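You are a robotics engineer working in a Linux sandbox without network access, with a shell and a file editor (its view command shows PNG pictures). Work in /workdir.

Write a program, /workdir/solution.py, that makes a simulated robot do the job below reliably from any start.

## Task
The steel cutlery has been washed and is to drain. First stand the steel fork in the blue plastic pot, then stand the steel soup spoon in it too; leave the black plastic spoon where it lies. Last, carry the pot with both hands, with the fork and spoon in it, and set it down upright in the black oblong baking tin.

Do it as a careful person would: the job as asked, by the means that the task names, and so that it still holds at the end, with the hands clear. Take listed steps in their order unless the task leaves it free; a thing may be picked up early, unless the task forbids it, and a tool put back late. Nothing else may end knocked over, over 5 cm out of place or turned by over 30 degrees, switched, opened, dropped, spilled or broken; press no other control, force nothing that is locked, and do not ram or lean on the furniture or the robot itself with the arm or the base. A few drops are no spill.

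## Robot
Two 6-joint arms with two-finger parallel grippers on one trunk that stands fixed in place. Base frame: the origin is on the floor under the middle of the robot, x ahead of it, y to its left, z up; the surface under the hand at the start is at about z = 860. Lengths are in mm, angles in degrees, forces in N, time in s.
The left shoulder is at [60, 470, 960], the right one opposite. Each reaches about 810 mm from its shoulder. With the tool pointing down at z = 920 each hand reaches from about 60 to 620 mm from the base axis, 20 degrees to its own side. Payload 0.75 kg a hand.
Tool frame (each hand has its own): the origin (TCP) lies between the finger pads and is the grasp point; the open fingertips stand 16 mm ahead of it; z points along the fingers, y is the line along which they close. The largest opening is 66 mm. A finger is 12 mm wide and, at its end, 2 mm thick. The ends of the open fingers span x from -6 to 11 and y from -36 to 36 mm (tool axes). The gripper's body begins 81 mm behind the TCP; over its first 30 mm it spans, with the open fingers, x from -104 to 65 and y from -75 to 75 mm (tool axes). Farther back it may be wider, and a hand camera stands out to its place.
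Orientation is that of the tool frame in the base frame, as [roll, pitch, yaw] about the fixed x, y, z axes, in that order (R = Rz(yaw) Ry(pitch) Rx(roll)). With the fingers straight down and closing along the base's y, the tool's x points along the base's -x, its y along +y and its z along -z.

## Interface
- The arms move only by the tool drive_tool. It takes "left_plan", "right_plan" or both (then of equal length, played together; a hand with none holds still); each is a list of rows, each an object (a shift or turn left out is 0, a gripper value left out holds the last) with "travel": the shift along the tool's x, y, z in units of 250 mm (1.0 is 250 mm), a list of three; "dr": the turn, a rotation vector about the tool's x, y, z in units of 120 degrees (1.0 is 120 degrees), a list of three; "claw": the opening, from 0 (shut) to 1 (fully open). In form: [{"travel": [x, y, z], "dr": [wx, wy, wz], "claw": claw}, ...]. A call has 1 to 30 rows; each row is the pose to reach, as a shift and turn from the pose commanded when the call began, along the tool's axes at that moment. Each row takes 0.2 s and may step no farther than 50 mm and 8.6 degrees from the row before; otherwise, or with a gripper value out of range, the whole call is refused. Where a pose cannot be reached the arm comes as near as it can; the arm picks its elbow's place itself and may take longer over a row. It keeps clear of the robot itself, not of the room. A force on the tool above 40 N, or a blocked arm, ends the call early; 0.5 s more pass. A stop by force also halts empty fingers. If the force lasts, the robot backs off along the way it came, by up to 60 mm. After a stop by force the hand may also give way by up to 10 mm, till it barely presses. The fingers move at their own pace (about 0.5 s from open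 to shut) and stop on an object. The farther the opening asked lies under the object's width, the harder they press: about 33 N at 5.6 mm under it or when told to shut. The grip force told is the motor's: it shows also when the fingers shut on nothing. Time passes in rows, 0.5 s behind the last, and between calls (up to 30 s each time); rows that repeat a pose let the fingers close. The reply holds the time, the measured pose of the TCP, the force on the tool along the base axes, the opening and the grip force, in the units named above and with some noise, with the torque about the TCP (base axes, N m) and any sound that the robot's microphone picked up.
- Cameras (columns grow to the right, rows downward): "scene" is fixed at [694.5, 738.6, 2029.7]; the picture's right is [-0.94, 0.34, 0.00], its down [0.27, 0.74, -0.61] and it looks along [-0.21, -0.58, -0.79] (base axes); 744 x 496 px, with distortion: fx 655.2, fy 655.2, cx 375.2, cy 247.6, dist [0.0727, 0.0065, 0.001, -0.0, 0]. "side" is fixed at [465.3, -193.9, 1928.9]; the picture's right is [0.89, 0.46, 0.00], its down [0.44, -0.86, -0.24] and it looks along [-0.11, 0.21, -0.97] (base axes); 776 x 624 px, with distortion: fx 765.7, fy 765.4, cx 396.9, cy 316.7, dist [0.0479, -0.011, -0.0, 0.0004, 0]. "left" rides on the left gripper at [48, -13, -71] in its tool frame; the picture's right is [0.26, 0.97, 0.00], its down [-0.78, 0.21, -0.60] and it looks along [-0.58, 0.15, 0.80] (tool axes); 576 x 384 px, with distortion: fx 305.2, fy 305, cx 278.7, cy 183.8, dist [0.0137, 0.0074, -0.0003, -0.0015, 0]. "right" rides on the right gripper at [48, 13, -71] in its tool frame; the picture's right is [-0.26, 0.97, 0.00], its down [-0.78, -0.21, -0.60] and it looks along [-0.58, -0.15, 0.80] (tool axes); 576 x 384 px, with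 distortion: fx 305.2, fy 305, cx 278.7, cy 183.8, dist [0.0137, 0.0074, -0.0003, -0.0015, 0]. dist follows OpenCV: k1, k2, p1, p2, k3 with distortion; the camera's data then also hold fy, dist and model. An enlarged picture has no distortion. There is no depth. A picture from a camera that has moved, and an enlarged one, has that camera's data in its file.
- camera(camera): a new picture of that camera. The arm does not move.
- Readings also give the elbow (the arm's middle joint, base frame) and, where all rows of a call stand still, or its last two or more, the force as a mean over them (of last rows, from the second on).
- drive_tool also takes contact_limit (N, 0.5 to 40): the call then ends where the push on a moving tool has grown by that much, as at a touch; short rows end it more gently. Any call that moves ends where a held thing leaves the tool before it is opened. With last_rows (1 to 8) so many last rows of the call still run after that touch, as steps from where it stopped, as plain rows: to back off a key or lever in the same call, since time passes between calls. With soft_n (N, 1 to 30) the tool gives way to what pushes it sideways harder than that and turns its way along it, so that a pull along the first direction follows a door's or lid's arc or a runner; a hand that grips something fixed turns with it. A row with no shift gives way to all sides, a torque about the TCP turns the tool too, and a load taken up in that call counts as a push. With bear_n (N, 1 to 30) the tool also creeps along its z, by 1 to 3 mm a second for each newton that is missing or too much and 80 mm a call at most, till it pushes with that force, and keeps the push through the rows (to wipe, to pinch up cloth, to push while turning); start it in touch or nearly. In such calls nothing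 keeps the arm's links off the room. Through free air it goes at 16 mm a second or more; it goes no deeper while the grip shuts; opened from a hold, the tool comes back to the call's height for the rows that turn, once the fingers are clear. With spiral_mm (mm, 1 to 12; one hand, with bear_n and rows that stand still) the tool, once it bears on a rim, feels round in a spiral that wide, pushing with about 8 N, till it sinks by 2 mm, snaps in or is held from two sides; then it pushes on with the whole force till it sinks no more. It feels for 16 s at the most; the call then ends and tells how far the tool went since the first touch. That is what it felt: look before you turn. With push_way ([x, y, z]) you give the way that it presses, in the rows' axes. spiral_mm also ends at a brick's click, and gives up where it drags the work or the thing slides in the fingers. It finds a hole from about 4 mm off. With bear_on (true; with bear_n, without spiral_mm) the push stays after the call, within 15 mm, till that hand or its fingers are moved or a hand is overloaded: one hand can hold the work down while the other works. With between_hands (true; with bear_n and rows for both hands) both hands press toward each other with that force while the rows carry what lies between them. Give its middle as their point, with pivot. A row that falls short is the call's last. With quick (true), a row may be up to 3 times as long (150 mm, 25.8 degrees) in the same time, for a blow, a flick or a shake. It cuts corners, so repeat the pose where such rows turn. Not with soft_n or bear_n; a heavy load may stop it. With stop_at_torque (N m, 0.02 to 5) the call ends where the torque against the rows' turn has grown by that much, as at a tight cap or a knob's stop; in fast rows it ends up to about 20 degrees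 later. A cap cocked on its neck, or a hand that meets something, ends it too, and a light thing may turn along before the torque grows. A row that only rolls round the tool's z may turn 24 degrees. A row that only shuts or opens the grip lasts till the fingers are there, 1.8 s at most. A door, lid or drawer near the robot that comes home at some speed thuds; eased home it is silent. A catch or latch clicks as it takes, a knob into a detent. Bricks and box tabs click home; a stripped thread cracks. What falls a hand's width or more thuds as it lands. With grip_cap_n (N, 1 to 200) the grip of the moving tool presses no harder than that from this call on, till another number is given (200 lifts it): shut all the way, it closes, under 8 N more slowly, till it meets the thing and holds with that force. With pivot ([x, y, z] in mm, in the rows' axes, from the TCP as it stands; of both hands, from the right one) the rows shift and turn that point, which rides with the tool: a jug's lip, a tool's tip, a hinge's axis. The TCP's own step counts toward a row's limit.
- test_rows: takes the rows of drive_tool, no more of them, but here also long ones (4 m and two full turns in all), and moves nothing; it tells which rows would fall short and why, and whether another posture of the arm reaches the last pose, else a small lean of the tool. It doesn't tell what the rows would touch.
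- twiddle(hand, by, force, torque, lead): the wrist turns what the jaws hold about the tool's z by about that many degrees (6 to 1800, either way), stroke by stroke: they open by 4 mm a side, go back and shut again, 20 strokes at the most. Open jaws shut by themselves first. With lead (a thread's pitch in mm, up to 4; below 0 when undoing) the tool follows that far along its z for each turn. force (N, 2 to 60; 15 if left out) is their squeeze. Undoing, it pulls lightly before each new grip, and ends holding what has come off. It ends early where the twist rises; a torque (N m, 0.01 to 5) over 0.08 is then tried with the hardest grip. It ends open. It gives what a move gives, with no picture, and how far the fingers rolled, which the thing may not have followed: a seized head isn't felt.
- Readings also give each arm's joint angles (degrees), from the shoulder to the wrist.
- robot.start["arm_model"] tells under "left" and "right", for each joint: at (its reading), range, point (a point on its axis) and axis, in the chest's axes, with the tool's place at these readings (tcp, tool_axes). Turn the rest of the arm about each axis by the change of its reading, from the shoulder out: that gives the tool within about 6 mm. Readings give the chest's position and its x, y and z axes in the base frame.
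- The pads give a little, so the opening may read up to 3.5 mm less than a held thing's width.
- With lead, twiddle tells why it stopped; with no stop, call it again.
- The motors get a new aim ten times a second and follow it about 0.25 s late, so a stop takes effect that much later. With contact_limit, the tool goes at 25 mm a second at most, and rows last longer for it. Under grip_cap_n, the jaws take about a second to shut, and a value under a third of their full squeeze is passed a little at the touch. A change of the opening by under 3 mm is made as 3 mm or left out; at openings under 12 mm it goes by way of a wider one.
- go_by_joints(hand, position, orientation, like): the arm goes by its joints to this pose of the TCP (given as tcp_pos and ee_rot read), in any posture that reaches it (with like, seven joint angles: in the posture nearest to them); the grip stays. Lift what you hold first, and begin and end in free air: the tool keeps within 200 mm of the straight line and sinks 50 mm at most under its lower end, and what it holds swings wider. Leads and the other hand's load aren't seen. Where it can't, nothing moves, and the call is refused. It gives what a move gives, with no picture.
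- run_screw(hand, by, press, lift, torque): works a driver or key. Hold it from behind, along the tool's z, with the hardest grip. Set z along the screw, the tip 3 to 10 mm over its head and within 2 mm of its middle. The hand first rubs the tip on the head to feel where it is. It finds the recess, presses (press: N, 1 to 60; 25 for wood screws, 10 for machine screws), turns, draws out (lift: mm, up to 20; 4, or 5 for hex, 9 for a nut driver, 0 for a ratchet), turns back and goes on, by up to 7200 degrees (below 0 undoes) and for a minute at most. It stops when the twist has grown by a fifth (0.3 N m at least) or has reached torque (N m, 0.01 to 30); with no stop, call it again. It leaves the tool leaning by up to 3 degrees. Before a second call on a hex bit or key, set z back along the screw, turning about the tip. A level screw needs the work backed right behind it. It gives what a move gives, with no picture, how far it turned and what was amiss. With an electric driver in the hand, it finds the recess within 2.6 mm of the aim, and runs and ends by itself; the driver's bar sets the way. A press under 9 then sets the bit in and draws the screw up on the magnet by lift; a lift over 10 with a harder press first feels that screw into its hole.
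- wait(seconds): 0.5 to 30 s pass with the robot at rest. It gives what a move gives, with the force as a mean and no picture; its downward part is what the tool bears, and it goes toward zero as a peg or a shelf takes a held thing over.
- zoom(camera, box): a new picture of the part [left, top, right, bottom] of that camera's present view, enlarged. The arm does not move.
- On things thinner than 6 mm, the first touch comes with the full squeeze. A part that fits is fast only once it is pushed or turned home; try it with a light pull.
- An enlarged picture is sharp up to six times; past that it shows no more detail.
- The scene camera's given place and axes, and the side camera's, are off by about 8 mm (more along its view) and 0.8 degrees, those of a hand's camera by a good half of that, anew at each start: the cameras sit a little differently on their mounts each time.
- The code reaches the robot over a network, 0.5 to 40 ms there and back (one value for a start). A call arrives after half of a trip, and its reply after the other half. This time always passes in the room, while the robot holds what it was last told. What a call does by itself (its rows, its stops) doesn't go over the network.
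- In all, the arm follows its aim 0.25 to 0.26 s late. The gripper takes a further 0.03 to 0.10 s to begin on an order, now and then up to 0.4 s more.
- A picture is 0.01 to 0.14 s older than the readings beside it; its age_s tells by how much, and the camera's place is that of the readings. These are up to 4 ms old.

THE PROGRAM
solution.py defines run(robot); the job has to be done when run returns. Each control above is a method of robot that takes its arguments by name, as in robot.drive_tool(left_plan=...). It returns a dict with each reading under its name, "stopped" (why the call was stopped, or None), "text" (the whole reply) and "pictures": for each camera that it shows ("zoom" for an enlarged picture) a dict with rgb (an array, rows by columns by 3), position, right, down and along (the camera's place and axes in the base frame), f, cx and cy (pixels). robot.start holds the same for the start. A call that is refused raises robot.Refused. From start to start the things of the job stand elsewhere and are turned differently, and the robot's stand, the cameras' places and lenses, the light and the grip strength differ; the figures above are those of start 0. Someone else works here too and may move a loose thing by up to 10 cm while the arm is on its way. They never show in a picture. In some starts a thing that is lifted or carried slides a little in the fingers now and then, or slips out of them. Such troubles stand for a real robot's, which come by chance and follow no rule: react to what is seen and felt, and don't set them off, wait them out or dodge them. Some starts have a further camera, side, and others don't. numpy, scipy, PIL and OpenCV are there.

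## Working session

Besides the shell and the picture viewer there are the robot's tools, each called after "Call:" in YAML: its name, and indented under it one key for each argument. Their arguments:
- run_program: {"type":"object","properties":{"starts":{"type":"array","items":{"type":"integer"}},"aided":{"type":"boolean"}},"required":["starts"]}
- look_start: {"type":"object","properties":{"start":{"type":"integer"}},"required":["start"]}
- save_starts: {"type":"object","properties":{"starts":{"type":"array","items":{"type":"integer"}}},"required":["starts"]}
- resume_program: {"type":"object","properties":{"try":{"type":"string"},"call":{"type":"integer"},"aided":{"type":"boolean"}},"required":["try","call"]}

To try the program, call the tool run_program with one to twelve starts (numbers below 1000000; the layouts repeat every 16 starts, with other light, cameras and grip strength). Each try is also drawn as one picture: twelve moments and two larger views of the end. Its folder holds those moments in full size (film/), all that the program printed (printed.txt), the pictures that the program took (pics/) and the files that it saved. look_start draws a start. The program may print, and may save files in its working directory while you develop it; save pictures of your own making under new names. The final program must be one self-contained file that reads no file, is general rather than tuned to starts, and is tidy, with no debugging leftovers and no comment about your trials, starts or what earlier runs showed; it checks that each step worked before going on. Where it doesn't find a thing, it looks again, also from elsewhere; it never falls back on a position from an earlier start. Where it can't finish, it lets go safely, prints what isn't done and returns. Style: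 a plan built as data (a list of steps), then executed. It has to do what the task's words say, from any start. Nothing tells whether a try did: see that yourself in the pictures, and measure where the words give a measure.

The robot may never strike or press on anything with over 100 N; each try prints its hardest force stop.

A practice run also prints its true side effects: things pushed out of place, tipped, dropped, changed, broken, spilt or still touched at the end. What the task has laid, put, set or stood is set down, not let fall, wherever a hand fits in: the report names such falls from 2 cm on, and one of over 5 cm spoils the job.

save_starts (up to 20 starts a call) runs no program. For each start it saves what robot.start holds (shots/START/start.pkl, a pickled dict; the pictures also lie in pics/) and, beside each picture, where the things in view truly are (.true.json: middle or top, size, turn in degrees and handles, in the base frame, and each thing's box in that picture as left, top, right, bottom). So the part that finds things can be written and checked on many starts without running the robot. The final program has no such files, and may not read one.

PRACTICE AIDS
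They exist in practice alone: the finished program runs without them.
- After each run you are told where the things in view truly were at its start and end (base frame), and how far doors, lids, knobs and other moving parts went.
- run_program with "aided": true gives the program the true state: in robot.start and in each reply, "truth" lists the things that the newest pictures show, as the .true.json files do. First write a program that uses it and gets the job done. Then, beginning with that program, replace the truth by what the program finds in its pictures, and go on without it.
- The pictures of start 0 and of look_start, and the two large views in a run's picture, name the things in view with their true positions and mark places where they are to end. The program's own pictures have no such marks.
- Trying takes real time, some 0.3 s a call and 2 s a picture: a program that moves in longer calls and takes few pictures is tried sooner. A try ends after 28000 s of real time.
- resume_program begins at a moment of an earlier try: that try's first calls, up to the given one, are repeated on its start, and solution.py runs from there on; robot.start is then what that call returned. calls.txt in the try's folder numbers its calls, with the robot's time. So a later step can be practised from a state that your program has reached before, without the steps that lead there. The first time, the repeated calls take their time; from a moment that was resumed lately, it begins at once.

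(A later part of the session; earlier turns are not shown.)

```bash
cd /workdir && ls && cat build.sh && cat src/a_head.py src/b_vision.py
```

```text
__pycache__
build.sh
devlib.py
exp1.py
exp2.py
exp3.py
exp4.py
mont.py
pic.py
pics
runs
shots
solution.py
src
src_011
start0
tmp
tr.sh
#!/bin/bash
cd /workdir
if [ "$1" = final ]; then cat src/a_head.py src/b_vision.py src/c_arm.py src/d_job.py > solution.py
else cat src/a_head.py src/b_vision.py src/c_arm.py src/d_job.py src/z_dev.py > solution.py; fi
python3 -m py_compile solution.py && wc -l solution.py
"""Stand the steel fork and the steel soup spoon in the blue pot, then carry the pot
with both hands into the baking tin.

The fixed cameras tell roughly where things are.  Every touch is then aimed with the
hand's own camera, because only that shares the errors of the arm's readings.
Lengths are in mm, angles in degrees, forces in N.
"""
from collections import Counter
from copy import copy
from dataclasses import dataclass, field, replace
from itertools import product
from typing import Callable

import cv2
import numpy as np
from scipy.fft import irfft2, rfft2
from scipy.optimize import least_squares
from scipy.spatial import ConvexHull, cKDTree
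from scipy.spatial.transform import Rotation

COUNTER_Z = 860.0
WORK_AREA = (150.0, 780.0, -480.0, 520.0)      # x from, x to, y from, y to
HANDS = ("left", "right")
UP = np.array([0.0, 0.0, 1.0])

PIECE_LENGTH = 190.0
PIECE_TOP = 5.0                                # a lying handle's upper face over the counter
POT_HEIGHT = 115.0
POT_FLOOR = 7.0
POT_PROFILE = ((0.0, 39.8), (23.0, 43.0), (46.0, 45.3), (69.0, 46.8), (92.0, 47.7), (115.0, 47.5))
POT_RADIUS = 48.0
TIN_HALF = np.array([150.0, 120.0])
TIN_HEIGHT = 35.0
FINGERTIP = 16.0                               # ahead of the TCP
FULL_GAP = 66.0


class Setback(Exception):
    """A step did not work out as planned; it may be tried again."""


# ---------------------------------------------------------------- geometry

def turn(*rotvec):
    return Rotation.from_rotvec(np.radians(rotvec)).as_matrix()


def turn_of(matrix):
    return np.degrees(Rotation.from_matrix(matrix).as_rotvec())


def level(heading):
    """The level unit vector with this heading."""
    return np.array([np.cos(np.radians(heading)), np.sin(np.radians(heading)), 0.0])


def heading_of(vector):
    return float(np.degrees(np.arctan2(vector[1], vector[0])))


def wrapped(angle):
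    return (angle + 180.0) % 360.0 - 180.0


def norm(vector, axis=-1):
    return np.linalg.norm(vector, axis=axis)


@dataclass
class Pose:
    at: np.ndarray
    axes: np.ndarray = field(default_factory=lambda: np.eye(3))

    def place(self, points):
        return np.asarray(points, float) @ self.axes.T + self.at

    def then(self, other):
        return Pose(self.place(other.at), self.axes @ other.axes)

    def inverse(self):
        return Pose(-self.at @ self.axes, self.axes.T)

    def shifted(self, shift):
        return Pose(self.at + shift, self.axes)

    def toward(self, other, share):
        swing = turn(*turn_of(other.axes @ self.axes.T) * share)
        return Pose(self.at + (other.at - self.at) * share, swing @ self.axes)

    @property
    def heading(self):
        return heading_of(self.axes[:, 0])

    @property
    def tilt(self):
        return float(np.degrees(np.arccos(np.clip(self.axes[2, 2], -1.0, 1.0))))


def on_counter(x, y, heading=0.0, height=0.0):
    return Pose(np.array([x, y, COUNTER_Z + height]), turn(0, 0, heading))


def ring(radius, height, count=36):
    angles = np.linspace(0, 2 * np.pi, count, endpoint=False)
    return np.stack([radius * np.cos(angles), radius * np.sin(angles), np.full(count, height)], 1)


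def rounded_box(half, corner, height):
    circle = ring(corner, height, 24) @ turn(0, 0, 7.5).T
    return circle + np.sign(circle) * [*(half - corner), 0.0]


def mirrored(side):
    """A closed flat outline, anticlockwise, from the half of it that has y > 0."""
    side = np.asarray(side, float)
    return np.pad(np.vstack([side * [1, -1], side[::-1]]), ((0, 0), (0, 1)))


def bowl(middle, length, width):
    angles = np.radians(np.linspace(168, 6, 14))
    return list(zip(middle + length * np.cos(angles), width * np.sin(angles)))


# A piece of cutlery has its origin at the end of its handle and its x toward its head.
NECK = 134.0
HANDLE = [(0, 5.0), (2.5, 7.3), (38, 7.3), (NECK, 3.2)]
OUTLINES = {
    "fork": mirrored(HANDLE + [(150.5, 12.3), (159, 12.3), (190, 11.3)]),
    "spoon": mirrored(HANDLE + bowl(162, 28, 19.2)),
}
PIECE_PARTS = {kind: (points[points[:, 0] <= NECK], points[points[:, 0] >= NECK]) for kind, points in OUTLINES.items()}
# The pot and the tin have their origin in the middle of their foot.
POT_BODY = np.vstack([ring(radius, height) for height, radius in POT_PROFILE])
TIN_BODY = np.vstack([rounded_box(TIN_HALF, 25.0, TIN_HEIGHT), rounded_box(TIN_HALF - 4, 21.0, 2.0)])
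# Sections through a finger, from its tip back: x from, x to, y from and y to (both beyond the pad), z.
FINGER_SECTIONS = ((-2.2, 8.4, 0.0, 0.2, 16.0), (-12.5, 14.4, 2.7, 13.6, -14.0), (-27.0, 23.0, 6.4, 32.0, -55.0))


def finger_body(side, gap):
    return np.array([(x, side * (0.518 * gap + y), z) for *spans, z in FINGER_SECTIONS
                     for x in spans[:2] for y in spans[2:]])

# ---------------------------------------------------------------- vision

class View:
    """A picture together with the geometry of its camera."""

    def __init__(self, picture):
        self.rgb = np.asarray(picture["rgb"], np.float32)
        self.eye = np.array(picture["position"], float)
        self.axes = np.array([picture["right"], picture["down"], picture["along"]], float)
        self.focal = np.array([picture["f"], picture.get("fy", picture["f"])], float)
        self.middle = np.array([picture["cx"], picture["cy"]], float)
        self.dist = np.array(picture.get("dist", np.zeros(5)), float)
        self.clear = np.ones(self.rgb.shape[:2], np.float32)
        self.logs = np.log(cv2.GaussianBlur(self.rgb, (0, 0), 0.7) + 10.0)

    def project(self, points):
        local = (np.asarray(points, float) - self.eye) @ self.axes.T
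        flat = np.clip(local[..., :2] / np.maximum(local[..., 2:], 1.0), -4.0, 4.0)
        x, y = flat[..., 0], flat[..., 1]
        k1, k2, p1, p2, k3 = self.dist
        r2 = np.minimum(x * x + y * y, 2.0)
        gain = 1 + r2 * (k1 + r2 * (k2 + r2 * k3))
        bent = np.stack([x * gain + 2 * p1 * x * y + p2 * (r2 + 2 * x * x),
                         y * gain + 2 * p2 * x * y + p1 * (r2 + 2 * y * y)], -1)
        return bent * self.focal + self.middle

    def at_height(self, pixel, z):
        """Where the ray of a pixel meets the level plane at z."""
        flat = cv2.undistortPoints(np.array([[(pixel - self.middle) / self.focal]]), np.eye(3), self.dist)
        ray = np.append(flat.ravel(), 1.0) @ self.axes
        return self.eye + ray * (z - self.eye[2]) / ray[2]

    def scale_at(self, point):
        """Pixels to a millimetre at this point."""
        return self.focal[0] / max((point - self.eye) @ self.axes[2], 30.0)

    def silhouette(self, points):
        mask = np.zeros(self.clear.shape, np.uint8)
        cv2.fillConvexPoly(mask, cv2.convexHull(np.round(self.project(points)).astype(np.int32)), 1)
        return mask

    def hide(self, points, margin):
        """Leave out of account what a convex body covers, and so many pixels round it."""
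        size = 2 * int(margin) + 1
        self.clear[cv2.dilate(self.silhouette(points), np.ones((size, size), np.uint8)) > 0] = 0.0

    def without(self, bodies, margin):
        twin = copy(self)
        twin.clear = self.clear.copy()
        for points in bodies:
            twin.hide(points, margin)
        return twin


def sample(image, pixels):
    pixels = np.asarray(pixels, np.float32)
    return cv2.remap(image, pixels[..., 0], pixels[..., 1], cv2.INTER_LINEAR)


def is_blue(rgb):
    red, green, blue = np.moveaxis(rgb, -1, 0)
    return (blue > 1.45 * red + 12) & (green > 0.3 * blue) & (blue > 0.95 * green) & (blue > 40)


def is_orange(rgb):
    red, green, blue = np.moveaxis(rgb, -1, 0)
    return (red > 70) & (green < 0.84 * red) & (green > 0.42 * red) & (blue < 0.88 * green)


# How much an edge looks like that of a thing, from the logarithms of the colours on its two sides.

def pot_edge(inside, outside):
    step = inside - outside
    bluer = (step[..., 2] - step[..., 0]) * (outside[..., 2] - outside[..., 0] < 0.45)
    return np.clip(bluer, 0.0, None) * (inside[..., 2] > inside[..., 0] - 0.05)


def dark_edge(inside, outside):
    return np.clip(outside.max(-1) - inside.max(-1), 0.0, None) * (inside.max(-1) < 4.95)


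def steel_edge(inside, outside):
    step = inside - outside
    paler = (step[..., 1] - step[..., 0]) * (outside[..., 0] > 4.2)
    on_orange = outside[..., 0] - outside[..., 1] > 0.14
    return np.maximum(4.0 * paler, 0.4 * norm(step) * ~on_orange)


def border_points(view, pose, corners, count):
    """Points spread along a closed outline, in the thing's axes, each with a second one a little on."""
    ends = np.roll(corners, -1, 0)
    lengths = np.sqrt(norm(view.project(pose.place(ends)) - view.project(pose.place(corners)))
                      * norm(ends - corners))
    reached = np.cumsum(lengths)
    marks = (np.arange(count) + 0.5) / count * reached[-1]
    edge = np.searchsorted(reached, marks)
    along = (ends - corners)[edge]
    points = ends[edge] - along * ((reached[edge] - marks) / lengths[edge])[:, None]
    return points, points + along / norm(along)[:, None] * 0.1


def body_border(body, count=160):
    def border(view, pose):
        return border_points(view, pose, body[ConvexHull(view.project(pose.place(body))).vertices], count)
    return border


def piece_border(kind):
    def border(view, pose):
        corners = OUTLINES[kind]
        if (view.eye - pose.at) @ pose.axes[:, 2] > 0:
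            corners = corners[::-1]
        return border_points(view, pose, corners, 220)
    return border


def edge_profiles(view, pose, border, edge, reach):
    """The strength of the edge at each pixel step across a thing's border."""
    points, onward = border(view, pose)
    pixels = view.project(pose.place(points))
    along = view.project(pose.place(onward)) - pixels
    outward = along[:, ::-1] * [1, -1] / (norm(along)[:, None] + 1e-9)
    steps = np.arange(-reach - 2, reach + 3)
    lines = pixels[:, None] + steps[:, None] * outward[:, None]
    colours, clear = sample(view.logs, lines), sample(view.clear, lines) > 0.99
    strength = edge(colours[:, :-4], colours[:, 4:]) + edge(colours[:, 1:-3], colours[:, 3:-1])
    clear = clear[:, :-4] & clear[:, 4:]
    return points, pixels, outward, strength * clear, clear[:, reach]


@dataclass
class Fit:
    pose: Pose
    points: np.ndarray   # along the border, in the thing's axes
    clear: np.ndarray    # whether each is in clear view
    met: np.ndarray      # whether the picture has its edge there

    @property
    def seen(self):
        return self.clear.sum() / max(len(self.clear), 1)

    @property
    def support(self):
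        return (self.met & self.clear).sum() / max(self.clear.sum(), 1)

    def part(self, chosen):
        return Fit(self.pose, self.points[chosen], self.clear[chosen], self.met[chosen])

    def good(self, seen=0.35, support=0.6):
        return self.seen >= seen and self.support >= support


def best_of(fits, **least):
    """The pose of the best supported fit that is good, or None."""
    fit = max((fit for fit in fits if fit.good(**least)), key=lambda fit: fit.support ** 3 * fit.seen, default=None)
    return fit and fit.pose


def fit_outline(view, guess, border, edge, spread, reaches, pivot=(0.0, 0.0, 0.0)):
    """Fit a thing's border to the edges in a picture.

    spread: how far it may be from the guess, along and about its own axes at the pivot.
    reaches: how far to seek the edges in each round, in mm.
    """
    spread, pivot = np.array(spread, float), np.array(pivot, float)

    def posed(change):
        swing = turn(*change[3:] * spread[3:])
        return guess.then(Pose(pivot + change[:3] * spread[:3] - swing @ pivot, swing))

    change = np.zeros(6)
    scale = view.scale_at(guess.place(pivot))
    for reach_mm in reaches:
        reach = max(int(round(reach_mm * scale)), 3)
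        points, pixels, outward, strength, clear = edge_profiles(view, posed(change), border, edge, reach)
        steps = np.arange(-reach, reach + 1)
        best = np.argmax(strength / (1 + (steps / reach) ** 2), 1)
        found = strength[np.arange(len(best)), best] > 0.3
        if found.sum() < 12:
            return Fit(guess, points, clear, np.zeros_like(found))
        weights = strength[found] ** 2 * (np.abs(np.arange(len(steps)) - best[found, None]) <= 1)
        targets = pixels[found] + outward[found] * (weights @ steps / weights.sum(1))[:, None]

        def misses(change):
            gaps = view.project(posed(change).place(points[found])) - targets
            return (gaps * outward[found]).sum(1)

        def costs(change, slack=max(reach / 4, 1.0)):
            miss = misses(change) / slack
            return np.append(0.8 * np.sign(miss) * np.sqrt(np.log1p(miss * miss)), change)

        change = least_squares(costs, change, max_nfev=15).x
    met = found.copy()
    met[found] = np.abs(misses(change)) < max(1.6, 0.9 * scale)
    return Fit(posed(change), points, clear, met)


class Overhead:
    """What a view shows of a level plane, as a map with x down its rows and y along its columns."""

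    def __init__(self, view, area, height, pitch):
        self.corner, self.pitch, self.height = np.array(area[::2]), pitch, height
        x, y = np.meshgrid(np.arange(*area[:2], pitch), np.arange(*area[2:], pitch), indexing="ij")
        pixels = view.project(np.stack([x, y, np.full_like(x, COUNTER_Z + height)], -1))
        self.rgb = sample(cv2.GaussianBlur(view.rgb, (0, 0), 0.7), pixels)
        self.clear = (sample(view.clear, pixels) > 0.99) & ~is_blue(self.rgb)

    def classes(self):
        """Maps of what is steel and of what is black: 1 where it is, -1 where it isn't, 0 where unknown."""
        logs = np.log(self.rgb + 8.0)
        tones = np.dstack([logs[..., 1] - logs[..., 0], logs[..., 1]])
        bare = counter = is_orange(self.rgb) & self.clear
        if counter.sum() < 100:
            return np.zeros(bare.shape, np.float32), np.zeros(bare.shape, np.float32)
        for width in (25.0, 12.0, 8.0):
            weight = bare.astype(np.float32)[..., None]
            total = cv2.GaussianBlur(np.dstack([tones * weight, weight]), (0, 0), width / self.pitch)
            usual = (total[..., :2] + 1e-3 * np.median(tones[counter], 0)) / (total[..., 2:] + 1e-3)
            paler, brighter = np.moveaxis(tones - usual, -1, 0)
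            bare = counter & (paler < 0.04)
        dark = np.clip((-0.62 - brighter) / 0.25, 0.0, 1.0)
        steel = np.clip((paler - 0.03) / 0.05, 0.0, 1.0) * (1 - dark)
        return tuple(((2 * share - 1) * self.clear).astype(np.float32) for share in (steel, dark))

    def search(self, evidence, outline, band, headings, keep=3):
        """The best places of a flat outline: evidence in a band within it and none in a band around."""
        middle = (outline.max(0) + outline.min(0)) / 2
        half = int((norm(outline - middle).max() + band) / self.pitch) + 2
        shape = [cv2.getOptimalDFTSize(size + half + 1) for size in np.maximum(evidence.shape, half)]
        spectrum = rfft2(evidence, shape)
        best = np.full(evidence.shape, -1.0, np.float32)
        best_heading = np.zeros(evidence.shape, np.float32)
        for heading in headings:
            corners = ((outline - middle) @ turn(0, 0, heading).T)[:, 1::-1] / self.pitch + half
            inside = np.zeros((2 * half + 1,) * 2, np.uint8)
            cv2.fillPoly(inside, [np.round(corners * 16).astype(np.int32)], 1, shift=4)
            within, around = (part * (cv2.distanceTransform(part, cv2.DIST_L2, 3) * self.pitch < band)
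                              for part in (inside, 1 - inside))
            kernel = (within / within.sum() - around / around.sum()).astype(np.float32) / 2
            score = irfft2(spectrum * rfft2(kernel[::-1, ::-1], shape), shape)
            score = score[half:half + best.shape[0], half:half + best.shape[1]]
            best_heading[score > best] = heading
            best = np.maximum(best, score)
        places = []
        for _ in range(keep):
            cell = np.unravel_index(best.argmax(), best.shape)
            centre = on_counter(*self.corner + np.array(cell) * self.pitch, best_heading[cell], self.height)
            places.append((float(best[cell]), centre.then(Pose(-middle * [1, 1, 0]))))
            cv2.circle(best, (int(cell[1]), int(cell[0])), int(45 / self.pitch), -1.0, -1)
        return places


def area_round(point, half):
    return point[0] - half, point[0] + half, point[1] - half, point[1] + half


def middle_of(piece):
    return piece.place([PIECE_LENGTH / 2, 0, 0])


def reversed_piece(piece):
    return piece.then(Pose(np.array([PIECE_LENGTH, 0.0, 0.0]), turn(0, 0, 180)))


def spot_pot(view, area=WORK_AREA):
    """Roughly where the pot stands: the blue patch over the counter that is nearest to its size."""
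    mask = cv2.morphologyEx((is_blue(view.rgb) * view.clear).astype(np.uint8), cv2.MORPH_CLOSE,
                            np.ones((7, 7), np.uint8))
    count, _, stats, centres = cv2.connectedComponentsWithStats(mask)
    places = []
    for size, centre in zip(stats[1:, cv2.CC_STAT_AREA], centres[1:]):
        x, y, _ = view.at_height(centre, COUNTER_Z + 0.58 * POT_HEIGHT)
        if size > 80 and area[0] < x < area[1] and area[2] < y < area[3]:
            pot = on_counter(x, y)
            share = size / max((view.silhouette(pot.place(POT_BODY)) * view.clear).sum(), 1)
            places.append((min(share, 1 / share), pot))
    share, pot = max(places, key=lambda place: place[0], default=(0.0, None))
    return pot if share > 0.3 else None


def fit_pot(view, guess, spread=(30, 30, 0.3, 0.1, 0.1, 0.01), reaches=(20, 12, 6, 3, 2)):
    return fit_outline(view, guess, body_border(POT_BODY), pot_edge, spread, reaches, (0, 0, POT_HEIGHT / 2))


def pot_near(view, guess):
    """The pot as a hand camera shows it near a guess, though the fingers hide much of it; or None."""
    worth = (2.0 * is_blue(view.rgb) - 1.0) * view.clear
    for pitch in (14.0, 5.0):
        guess = max((guess.shifted([pitch * x, pitch * y, 0.0]) for x, y in product(range(-3, 4), repeat=2)),
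                    key=lambda pot: worth[view.silhouette(pot.place(POT_BODY)) > 0].sum() - norm(pot.at - guess.at))
    fits = [fit_pot(view, guess.shifted(UP * z), (12, 12, 10, 3, 3, 0.01), (9, 5, 3, 2, 1.5)) for z in (0, -10, 10)]
    return best_of(fits, seen=0.15, support=0.6)


def pot_by_rim(view, guess):
    """The pot from a short arc of its rim, as a hand sees it from just over its mouth; or None."""
    fits = [fit_pot(view, guess.shifted([x, y, 0.0]), (10, 10, 4, 1, 1, 0.01), (14, 8, 4, 2))
            for x, y in ((0, 0), *product((-12, 12), repeat=2))]
    return min((fit.pose for fit in fits if fit.good(0.06, 0.85)), key=lambda pot: norm(pot.at - guess.at), default=None)


def pot_mismatch(view, pot):
    """The share of the pixels in and just around a pot's expected outline that gainsay it."""
    inner, outer, near = (view.silhouette(pot.place(POT_BODY * [scale, scale, 1.0])) * view.clear > 0
                          for scale in (0.72, 1.28, 2.0))
    warm = view.rgb[..., 0] > view.rgb[..., 2] + 25
    wrong = (inner & warm).sum() + (near & ~outer & is_blue(view.rgb)).sum()
    return wrong / (inner.sum() + 400.0)


def fit_tin(view, guess, reaches=(14, 8, 4, 3)):
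    return fit_outline(view, guess, body_border(TIN_BODY, 240), dark_edge, (20, 20, 1, 0.5, 0.5, 6), reaches)


def find_tin(view):
    """The tin, by its black rim on the counter."""
    overhead = Overhead(view, (WORK_AREA[0], WORK_AREA[1] + 80, *WORK_AREA[2:]), 0.7 * TIN_HEIGHT, 3.0)
    bright = overhead.rgb.max(-1)
    counter = is_orange(overhead.rgb) & (bright > 0.6 * np.percentile(bright, 80))
    evidence = np.where(counter, -1.0, bright < 0.45 * np.percentile(bright, 80)) * overhead.clear
    places = overhead.search(evidence.astype(np.float32), rounded_box(TIN_HALF, 25.0, 0.0), 14.0, range(0, 180, 3))
    fits = [fit_tin(view, on_counter(tin.at[0] + x, tin.at[1] + y, tin.heading)) for score, tin in places
            for x, y in ((0, 0), *product((-20, 20), repeat=2)) if score > 0.2]
    return best_of(fits, seen=0.35, support=0.75)


def piece_places(view, kind, area, pitch=1.5):
    """The places that look most like this piece of steel cutlery, best first."""
    overhead = Overhead(view, area, PIECE_TOP, pitch)
    places = overhead.search(overhead.classes()[0], OUTLINES[kind], 9.0, range(0, 360, 3), keep=5)
    return [piece for score, piece in places if score > 0.25]


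def fit_piece(view, kind, guess, spread=(15, 15, 6, 2, 2, 8), reaches=(8, 4, 2, 1.5, 1.5), pivot=(60, 0, 0)):
    return fit_outline(view, guess, piece_border(kind), steel_edge, spread, reaches, pivot)


def recognise(view, kind, guess, rivals):
    """Fit a piece near the guess, either way round; None unless it plainly is this piece and none of its rivals."""
    def fitted(name):
        return max((fit_piece(view, name, pose) for pose in (guess, reversed_piece(guess))), key=lambda fit: fit.support)

    fit = fitted(kind)
    handle, end = (fit.part(fit.points[:, 0] < length) for length in (NECK, 3.0))
    plain = fit.good(0.5, 0.77) and handle.good(0.5, 0.9) and (end.seen < 0.5 or end.support > 0.5)
    return fit.pose if plain and all(fitted(rival).support < fit.support - 0.04 for rival in rivals) else None


def clutter_beside(view, piece):
    """Points of other things that lie beside a piece's handle, in the piece's axes."""
    overhead = Overhead(view, area_round(piece.place([50, 0, 0]), 90.0), PIECE_TOP, 1.5)
    covered = cv2.morphologyEx((np.maximum(*overhead.classes()) > 0).astype(np.uint8), cv2.MORPH_OPEN,
                               np.ones((3, 3), np.uint8))
    points = overhead.corner + np.argwhere(covered) * overhead.pitch
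    points = (points - piece.at[:2]) @ turn(0, 0, piece.heading)[:2, :2]
    return points[np.abs(points[:, 1]) > 12.0]


def fit_fingers(view, tool, gap):
    """Where the tool is by the look of its fingertips."""
    def border(view, pose):
        parts = [body_border(finger_body(side, gap)[:8], 240)(view, pose) for side in (-1, 1)]
        points, onward = (np.vstack(part) for part in zip(*parts))
        return points[points[:, 2] > -10], onward[points[:, 2] > -10]

    fits = [fit_outline(view, tool.then(Pose(np.array([x, 0.0, z]))), border, dark_edge, (6, 4, 7, 0.3, 0.3, 0.4),
                        (8, 4, 2, 1, 1), (0, 0, FINGERTIP)) for x, z in ((0, 0), *product((-4, 4), (-7, 7)))]
    return max(fits, key=lambda fit: fit.support)
```

```bash
cd /workdir && cat src/c_arm.py src/z_dev.py
```

```text
# ---------------------------------------------------------------- arms

def box_points(*spans, pitch=14.0):
    grids = [np.linspace(low, high, int(np.ceil((high - low) / pitch)) + 1) for low, high in spans]
    return np.array(list(product(*grids)))


# The hand without its fingers, in tool axes: rail, carriage, motor, housing and camera.
HAND_BODY = np.vstack([
    box_points((-22, 22), (-76, 76), (-102, -76)),
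    box_points((-36, 33), (-40, 40), (-104, -90)),
    box_points((-38, 28), (-28, 28), (-200, -104), pitch=22),
    box_points((-116, -36), (-24, 24), (-142, -103), pitch=18),
    box_points((22, 66), (-23, 23), (-96, -68)),
])
LINK_RADIUS = 48.0
TOUCH_STEP = 1.6
STIFFNESS = np.array([2.8, 5.0, 6.0, 1.5, 2.5, 1.0])       # N m for a degree, shoulder to wrist


def hand_points(gap):
    fingers = [finger_body(side, gap).reshape(-1, 4, 3) for side in (-1, 1)]
    return np.vstack([HAND_BODY] + [np.linspace(a, b, 6).reshape(-1, 3)
                                    for finger in fingers for a, b in zip(finger, finger[1:])])


def about(axis, angle):
    c, s = np.cos(np.radians(angle)), np.sin(np.radians(angle))
    if axis == "z":
        return np.array([[c, -s, 0], [s, c, 0], [0, 0, 1]])
    return np.array([[c, 0, s], [0, 1, 0], [-s, 0, c]])


def pointing(heading, pitch=0.0):
    """Tool axes with the fingers down and -x toward the heading, then swung toward it by pitch."""
    return about("z", heading) @ about("y", 180.0 - pitch)


class Arm:
    """One arm's kinematics, and what was last asked of it."""

    def __init__(self, hand, start):
        model = start["arm_model"][hand]
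        chest = Pose(np.array(start["chest position"]), np.array(start["chest axes"]).T)
        shoulder, elbow, wrist, tcp = chest.place([model["point"][i] for i in (1, 3, 5)] + [model["tcp"]])
        self.hand, self.side = hand, 1.0 if hand == "right" else -1.0
        self.shoulder = shoulder
        self.upper, self.fore, self.tool = norm(elbow - shoulder), norm(wrist - elbow), norm(tcp - wrist)
        ahead = (elbow - shoulder) @ level(self.side * model["at"][0])
        self.crank = np.degrees(np.arctan2(ahead, (elbow - shoulder)[2])) - model["at"][1]
        self.limits = np.delete(np.array(model["range"]), 2, 0)
        self.read(start)
        self.forget_aim()
        self.claw = 1.0

    def read(self, reply):
        axes = Rotation.from_euler("xyz", reply[self.hand + "_ee_rot"], degrees=True).as_matrix()
        self.pose = Pose(np.array(reply[self.hand + "_tcp_pos"], float), axes)
        self.joints = np.delete(np.array(reply[self.hand + "_joint angles"], float), 2)
        self.gap = reply[self.hand + "_finger_gap"]

    def forget_aim(self):
        """After a stop the robot is commanded to where it is."""
        self.command, self.aim = self.pose, self.joints
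        self.sense, self.push = np.zeros(6), np.zeros(3)

    def skeleton(self, joints):
        """The elbow, the wrist and the tool's pose."""
        waist = about("z", self.side * joints[0])
        elbow = self.shoulder + waist @ about("y", joints[1] + self.crank)[:, 2] * self.upper
        axes = waist @ about("y", joints[1] + joints[2])
        wrist = elbow + axes[:, 2] * self.fore
        axes = axes @ about("z", self.side * joints[3]) @ about("y", joints[4]) @ about("z", self.side * joints[5])
        return elbow, wrist, Pose(wrist + axes[:, 2] * self.tool, axes)

    def forward(self, joints):
        return self.skeleton(joints)[2]

    def stretch(self, pose):
        return norm(pose.at - pose.axes[:, 2] * self.tool - self.shoulder)

    def inverse(self, pose):
        """The joint angles for a pose, elbow up and wrist bent forward; None where out of reach."""
        way = pose.at - pose.axes[:, 2] * self.tool - self.shoulder
        far = norm(way)
        if not 90.0 < far < self.upper + self.fore - 4.0:
            return None
        slope = np.arccos(way[2] / far)
        upper = slope - np.arccos((self.upper ** 2 + far ** 2 - self.fore ** 2) / (2 * self.upper * far))
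        fore = slope + np.arccos((self.fore ** 2 + far ** 2 - self.upper ** 2) / (2 * self.fore * far))
        waist, upper, fore = heading_of(way), np.degrees(upper) - self.crank, np.degrees(fore)
        rest = (about("z", waist) @ about("y", fore)).T @ pose.axes
        roll, bend, spin = np.degrees([np.arctan2(rest[1, 2], rest[0, 2]), np.arccos(np.clip(rest[2, 2], -1, 1)),
                                       np.arctan2(rest[2, 1], -rest[2, 0])])
        return np.array([self.side * waist, upper, fore - upper, self.side * roll, bend, self.side * spin])

    def leeway(self, poses):
        """The fewest degrees that the joints keep from their limits and from a straight wrist."""
        joints = [self.inverse(pose) for pose in poses]
        if any(each is None for each in joints) or np.abs(np.diff(joints, axis=0)).max(initial=0) > 90:
            return -90.0
        joints = np.array(joints)
        return min((joints - self.limits[:, 0]).min(), (self.limits[:, 1] - joints).min(), joints[:, 4].min() - 7)

    def lag(self, joints):
        """How far the joints rest from their command: sag by gravity, and friction against the last motion."""
        upper, fore = np.radians([joints[1] + self.crank, joints[1] + joints[2]])
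        outward = self.forward(joints).axes[:, 2] @ level(self.side * joints[0])
        load = np.sin(upper) + 0.6 * np.sin(fore) + 0.1 * outward
        sag = np.array([0.0, 0.17 + 1.03 * load, 0.4, 0.0, 0.06, 0.0])
        friction = np.array([0.14, 0.52 + 0.52 * load, 0.37, 0.14, 0.22, 0.1])
        return sag - 0.92 * friction * self.sense

    def command_for(self, joints):
        """The pose to command so that the arm comes to these joint angles, pressing with self.push."""
        self.sense = np.clip(self.sense + (joints - self.aim) / 0.06, -1.0, 1.0)
        self.aim = joints
        offset = -self.lag(joints)
        if self.push.any():
            at = self.forward(joints).at
            levers = np.array([self.forward(joints + step).at - at for step in np.eye(6) * 0.1]) / np.radians(100.0)
            offset += levers @ self.push / STIFFNESS
        return self.forward(np.clip(joints + offset, *self.limits.T))

    def line(self, goal, step):
        """Joint angles along the straight way from the present aim to a pose."""
        begin = self.forward(self.aim)
        count = int(max(norm(goal.at - begin.at) / step, norm(turn_of(goal.axes @ begin.axes.T)) / 5.0)) + 1
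        path = [self.inverse(begin.toward(goal, share)) for share in np.linspace(0, 1, count + 1)[1:]]
        if any(joints is None for joints in path) or np.abs(np.diff([self.aim, *path], axis=0)).max() > 60:
            raise Setback(f"the {self.hand} hand cannot reach that far")
        return path

    def links(self, joints):
        elbow, wrist, _ = self.skeleton(joints)
        return np.vstack([np.linspace(self.shoulder, elbow, 8)[3:], np.linspace(elbow, wrist, 10)])

    def bodies(self):
        """Convex bodies that cover the arm and its hand as they are now."""
        elbow, wrist, _ = self.skeleton(self.joints)
        disc = ring(LINK_RADIUS, 0.0, 8)
        links = [np.vstack([begin + disc, end + disc]) for begin, end in ((self.shoulder, elbow), (elbow, wrist))]
        fingers = [finger_body(side, self.gap) for side in (-1, 1)]
        return links + [self.pose.place(part) for part in (HAND_BODY, *fingers)]


@dataclass
class Room:
    """What is known to stand in the hands' way."""
    pot: Pose = None
    tin: Pose = None
    standing: dict = field(default_factory=dict)           # kind of piece: the heading of its lean

    def shifted(self, shift):
        return replace(self, pot=self.pot and self.pot.shifted(shift), tin=self.tin and self.tin.shifted(shift))

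    def clearance(self, points):
        gaps = [np.full(len(points), 200.0)]
        if self.pot is not None:
            local = points - self.pot.at
            gaps.append(outside(norm(local[:, :2]) - POT_RADIUS, local[:, 2] - POT_HEIGHT))
            for heading in self.standing.values():
                handle = np.linspace(level(heading) * 40 + UP * POT_HEIGHT, level(heading) * 72 + UP * 178, 5)
                gaps.append(norm(local[:, None] - handle).min(1) - 22.0)
        if self.tin is not None:
            local = self.tin.inverse().place(points)
            gaps.append(outside(*(np.abs(local[:, :2]) - TIN_HALF).T, local[:, 2] - TIN_HEIGHT))
        return np.min(gaps, 0)


def outside(*excesses):
    """The signed distance from a solid, from how far a point lies beyond each of its bounds."""
    excesses = np.stack(excesses, -1)
    return norm(np.maximum(excesses, 0.0)) + np.minimum(excesses.max(-1), 0.0)


class Rig:
    """The robot's two arms and its cameras."""

    def __init__(self, robot):
        self.robot = robot
        self.arms = {hand: Arm(hand, robot.start) for hand in HANDS}
        self.fixed_cameras = [name for name in ("scene", "side") if name in robot.start["pictures"]]
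        self.wide = {name: View(robot.start["pictures"][name]) for name in self.fixed_cameras}
        self.mount_errors = {hand: [] for hand in HANDS}
        for hand, arm in self.arms.items():
            self.hand_view(arm, robot.start["pictures"][hand])

    def other(self, arm):
        return self.arms["left" if arm.hand == "right" else "right"]

    def drive(self, paths, claw=None, hold=1, **options):
        """Play joint paths, one to an arm, together."""
        count = max(len(path) for path in paths.values())
        commands = {}
        for arm, path in paths.items():
            path = np.array([arm.aim, *path])
            marks = np.linspace(0, len(path) - 1, count + 1)
            path = np.array([np.interp(marks, np.arange(len(path)), column) for column in path.T]).T
            first = path[0] + np.clip(path[1] - path[0], -0.13, 0.13)      # takes up the friction
            commands[arm] = [arm.command] + [arm.command_for(joints) for joints in (first, *path[1:])]
            arm.claw = arm.claw if claw is None else float(np.clip(claw, 0.0, 1.0))
        rows = []
        for index in range(count + 1):
            steps = [poses[index].inverse().then(poses[index + 1]) for poses in commands.values()]
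            parts = int(max(max(norm(step.at) / 45.0, norm(turn_of(step.axes)) / 8.0) for step in steps)) + 1
            rows += [{arm: poses[index].toward(poses[index + 1], (part + 1) / parts) for arm, poses in commands.items()}
                     for part in range(parts)]
        rows += rows[-1:] * hold
        for begin in range(0, len(rows), 30):
            self.send(rows[begin:begin + 30], options)

    def send(self, rows, options):
        plans = {}
        for arm in rows[0]:
            steps = [arm.command.inverse().then(row[arm]) for row in rows]
            plans[arm.hand + "_plan"] = [{"travel": (step.at / 250.0).tolist(), "claw": arm.claw,
                                          "dr": (turn_of(step.axes) / 120.0).tolist()} for step in steps]
        reply = self.robot.drive_tool(**plans, **options)
        for arm in self.arms.values():
            arm.read(reply)
        for arm, pose in rows[-1].items():
            arm.command = pose
            if reply["stopped"]:
                arm.forget_aim()
        if reply["stopped"]:
            raise Setback(reply["stopped"])

    def move(self, goals, step=25.0, **options):
        """Go straight to a pose with each of these arms."""
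        self.drive({arm: arm.line(goal, step) for arm, goal in goals.items()}, **options)

    def settle(self, goals, step=15.0, within=2.0, **options):
        """Go straight to the poses, and make up for what the readings show to be missing."""
        self.move(goals, step, **options)
        for _ in range(2):
            misses = {arm: goal.at - arm.pose.at for arm, goal in goals.items()}
            if max(norm(miss) for miss in misses.values()) < within:
                break
            self.move({arm: arm.forward(arm.aim).shifted(np.clip(miss, -6, 6)) for arm, miss in misses.items()})

    def grip(self, arms, claw, **options):
        self.drive({arm: [arm.aim] for arm in arms}, claw=claw, hold=5, **options)

    def lower_to_touch(self, arms, farthest):
        """Go down in small steps till the readings no longer follow; tells whether that happened."""
        heights = [np.mean([arm.pose.at[2] for arm in arms])]
        for _ in range(int(farthest / TOUCH_STEP)):
            self.move({arm: arm.forward(arm.aim).shifted(-TOUCH_STEP * UP) for arm in arms}, hold=0)
            heights.append(np.mean([arm.pose.at[2] for arm in arms]))
            if len(heights) > 3 and heights[-4] - heights[-1] < TOUCH_STEP:
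                return True
        return False

    def hover(self, arm, height):
        """Lift off what the hand touches and come down again till it reads this much above it."""
        goal = arm.pose.at[2] + height
        self.move({arm: arm.forward(arm.aim).shifted((height + 9.0) * UP)}, step=5.0, hold=0)
        for _ in range(10):
            above = arm.pose.at[2] - goal
            if above < 0.3:
                break
            self.move({arm: arm.forward(arm.aim).shifted(-min(0.6 * above + 0.2, 3.0) * UP)}, hold=0)

    def rise(self, arm, height, **options):
        """Go straight up to this height, or as near to it as the joints allow."""
        here = arm.forward(arm.aim)
        poses = [here.shifted(UP * lift) for lift in np.arange(height - here.at[2], 0.0, -15.0)]
        goal = next((pose for pose in poses if arm.leeway([pose]) > 3.0 and arm.stretch(pose) < 580.0), None)
        if goal is not None:
            self.move({arm: goal}, **options)

    def path_clearance(self, arm, path, room, load=()):
        """The least distance of the arm, its hand and its load from the room and from the other arm."""
        other = self.other(arm)
        bodies = ((cKDTree(other.forward(other.aim).place(hand_points(FULL_GAP))), 10.0),
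                  (cKDTree(other.links(other.aim)), LINK_RADIUS + 10.0))
        shape = np.vstack([hand_points(arm.gap), *load])
        hand = np.vstack([arm.forward(joints).place(shape) for joints in path])
        links = np.vstack([arm.links(joints) for joints in path])
        gaps = []
        for points, radius in ((hand, 0.0), (links, LINK_RADIUS)):
            gaps += [room.clearance(points).min() - radius, points[:, 2].min() - COUNTER_Z - radius]
            gaps += [tree.query(points, distance_upper_bound=200.0)[0].min() - girth - radius for tree, girth in bodies]
        return min(gaps)

    def route(self, arm, begin, end, room, load=()):
        """A path through joint space, arched as high as it needs to be, and its clearance."""
        span = np.abs(end - begin)
        count = int(max(span[:3].max() / 3.0, span[3:].sum() / 7.0, 3))
        shares = (1 - np.cos(np.linspace(0, np.pi, int(1.3 * count) + 1)))[:, None] / 2
        wanted = min(self.path_clearance(arm, [begin, end], room, load) - 3.0, 40.0)
        routes = []
        for arch in (0.0, 8.0, 16.0, 26.0):
            path = begin + (end - begin) * shares - arch * np.sqrt(np.sin(np.pi * shares).clip(0)) * np.eye(6)[1]
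            path = np.clip(path, *(arm.limits + [2.0, -2.0]).T)
            routes.append((self.path_clearance(arm, path[::2], room, load), path[1:]))
            if routes[-1][0] >= wanted:
                break
        return max(routes, key=lambda route: route[0])

    def travel(self, arm, goal, room, load=(), **options):
        """Go through free air to a pose, however the wrist has to turn for it."""
        end = arm.inverse(goal)
        if end is None:
            raise Setback(f"the {arm.hand} hand cannot reach that far")
        clearance, path = self.route(arm, arm.aim, end, room, load)
        if clearance < min(8.0, self.path_clearance(arm, [arm.aim], room, load) - 3.0):
            raise Setback(f"no clear way for the {arm.hand} hand")
        self.drive({arm: path}, **options)

    def anchor(self, arm):
        """Give the present command again as an absolute pose, so that no error stays in the relative ones."""
        angles = Rotation.from_matrix(arm.command.axes).as_euler("xyz", degrees=True)
        arm.read(self.robot.go_by_joints(hand=arm.hand, position=arm.command.at.tolist(), orientation=angles.tolist(),
                                         like=np.insert(arm.aim, 2, 0.0).tolist()))

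    def look(self, camera):
        picture = self.robot.camera(camera=camera)["pictures"][camera]
        return self.hand_view(self.arms[camera], picture) if camera in HANDS else View(picture)

    def look_closely(self, camera, points):
        """An enlarged picture of these points from a fixed camera; None if they are out of its view."""
        wide = self.wide[camera]
        pixels, size = wide.project(points), wide.clear.shape[::-1]
        low, high = np.clip([pixels.min(0), pixels.max(0)], 0, size).astype(int)
        if (high - low).min() < 20:
            return None
        return View(self.robot.zoom(camera=camera, box=[*low.tolist(), *high.tolist()])["pictures"]["zoom"])

    def hand_view(self, arm, picture):
        """A hand camera's view, set right by where it shows the fingertips, with the fingers left out."""
        view, errors = View(picture), self.mount_errors[arm.hand]
        if arm.gap > 30.0 and len(errors) < 5:
            fit = fit_fingers(view, arm.pose, arm.gap)
            if fit.good(0.9, 0.93):
                errors.append(arm.pose.inverse().then(fit.pose).place([0, 0, FINGERTIP]) - [0, 0, FINGERTIP])
        if errors:
            view.eye -= arm.pose.axes @ np.median(errors, 0)
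        for side in (-1, 1):
            view.hide(arm.pose.place(finger_body(side, arm.gap)), 6 if errors else 16)
        return view


# ================================================================ DEV ONLY
import pickle as _pickle, traceback as _tb, sys as _sys
np.set_printoptions(precision=1, suppress=True, linewidth=200)
_real_run = run
_N = [0]
_LOG = open('trace.txt', 'w')
_print = print
def print(*a, **k):
    k.pop('file', None); _print(*a, file=_LOG, flush=True, **k)
    t = ' '.join(str(x) for x in a)
    if t.startswith(('Could not', 'Not done', 'The pot stands', 'STOP', 'SOUND', 'RESULT', 'Traceback')): _print(f'[{_N[0]}]', t[:1500] if t.startswith('Trace') else t[:230])
def _fmt(v):
    if isinstance(v, Pose): return f"<{v.at} h{v.heading:.0f} t{v.tilt:.1f}>"
    if isinstance(v, Fit): return f"Fit({_fmt(v.pose)} seen {v.seen:.2f} sup {v.support:.2f})"
    if isinstance(v, Grasp): return f"Grasp({v.arm.hand} s{v.along} a{v.pitch})"
    if isinstance(v, Arm): return v.hand
    if isinstance(v, dict): return '{' + ', '.join(f"{_fmt(k)}: {_fmt(x)}" for k, x in v.items()) + '}'
    if isinstance(v, (tuple, list)): return '(' + ', '.join(_fmt(x) for x in v) + ')'
    if isinstance(v, float): return f"{v:.2f}"
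    return str(v)[:60]
def _trace(name):
    f = globals()[name]
    def g(*a, **k):
        r = f(*a, **k)
        extra = ''
        if name == 'best_of':
            extra = _sys._getframe(1).f_code.co_name + ' ' + ' '.join(f"{x.seen:.2f}/{x.support:.2f}" for x in a[0])
        print(f"   [{_N[0]}] {name} {extra} {[x for x in a if isinstance(x, str)]} -> {_fmt(r)}")
        return r
    globals()[name] = g
for _n in ('best_of', 'recognise', 'survey', 'choose_grasp', 'choose_headings', 'pot_mismatch', 'pot_lookout'): _trace(_n)
_send = Rig.send
def _send2(self, rows, options):
    try: _send(self, rows, options)
    finally:
        f = _sys._getframe(2)
        names = []
        while f and f.f_code.co_name != 'attempt': names.append(f.f_code.co_name); f = f.f_back
        for arm in rows[0]:
            r = self.robot.last; aim = arm.forward(arm.aim)
            print(f"[{_N[0]}] t={r['time']} {'<'.join(names[:3])} {arm.hand[0]} n={len(rows)} p={arm.pose.at} d={arm.pose.at - aim.at} dR={turn_of(arm.pose.axes @ aim.axes.T)} F={r[arm.hand + '_contact_force']} gap={arm.gap} g={r[arm.hand + '_gripper_force']}" + (' ' + str(r.get('sound')) if r.get('sound') else ''))
Rig.send = _send2
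_attempt = attempt
def attempt(job, says, act, *a):
    print('==', says); _attempt(job, says, act, *a)
class _Proxy:
    def __init__(s, robot): s.r = robot; s.start = robot.start; s.Refused = robot.Refused; s.log = []; s.last = robot.start; s.truth = {}
    def __getattr__(s, name):
        def call(**k):
            _N[0] += 1
            try: r = getattr(s.r, name)(**k)
            except s.Refused as e:
                s.log.append((name, k, str(e))); raise
            s.log.append((name, k, r)); s.last = r
            if r.get('stopped'): print('STOP', r['text'][:400].replace('\n', ' | '))
            if 'heard' in r['text'] or 'sound' in r['text']: print('SOUND', [l for l in r['text'].split('\n') if 'heard' in l or 'sound' in l])
            if name in ('camera', 'zoom'):
                for t in r.get('truth') or []:
                    if t['name'] not in ('fork', 'soup spoon', 'salad spoon', 'cutlery pot', 'pie tin'): continue
                    v = (t.get('centre'), t.get('yaw'), t.get('tilt'))
                    if s.truth.get(t['name']) != v:
                        s.truth[t['name']] = v; print(f"      TRUTH [{_N[0]}] {t['name']} {v} {t.get('foot_top_z')}")
            return r
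        return call
def run(robot):
    p = _Proxy(robot)
    try: _real_run(p)
    except Exception: print(_tb.format_exc())
    if getattr(robot, 'replay', False) is not True:
        import io
        def slim(r):
            if not isinstance(r, dict) or not r.get('pictures'): return r
            return {**r, 'pictures': {c: {**q, 'rgb': cv2.imencode('.png', np.asarray(q['rgb']))[1] if False else None} for c, q in r['pictures'].items()}}
        _pickle.dump((slim(p.start), [(n, k, slim(r)) for n, k, r in p.log]), open('log.pkl', 'wb'))
```

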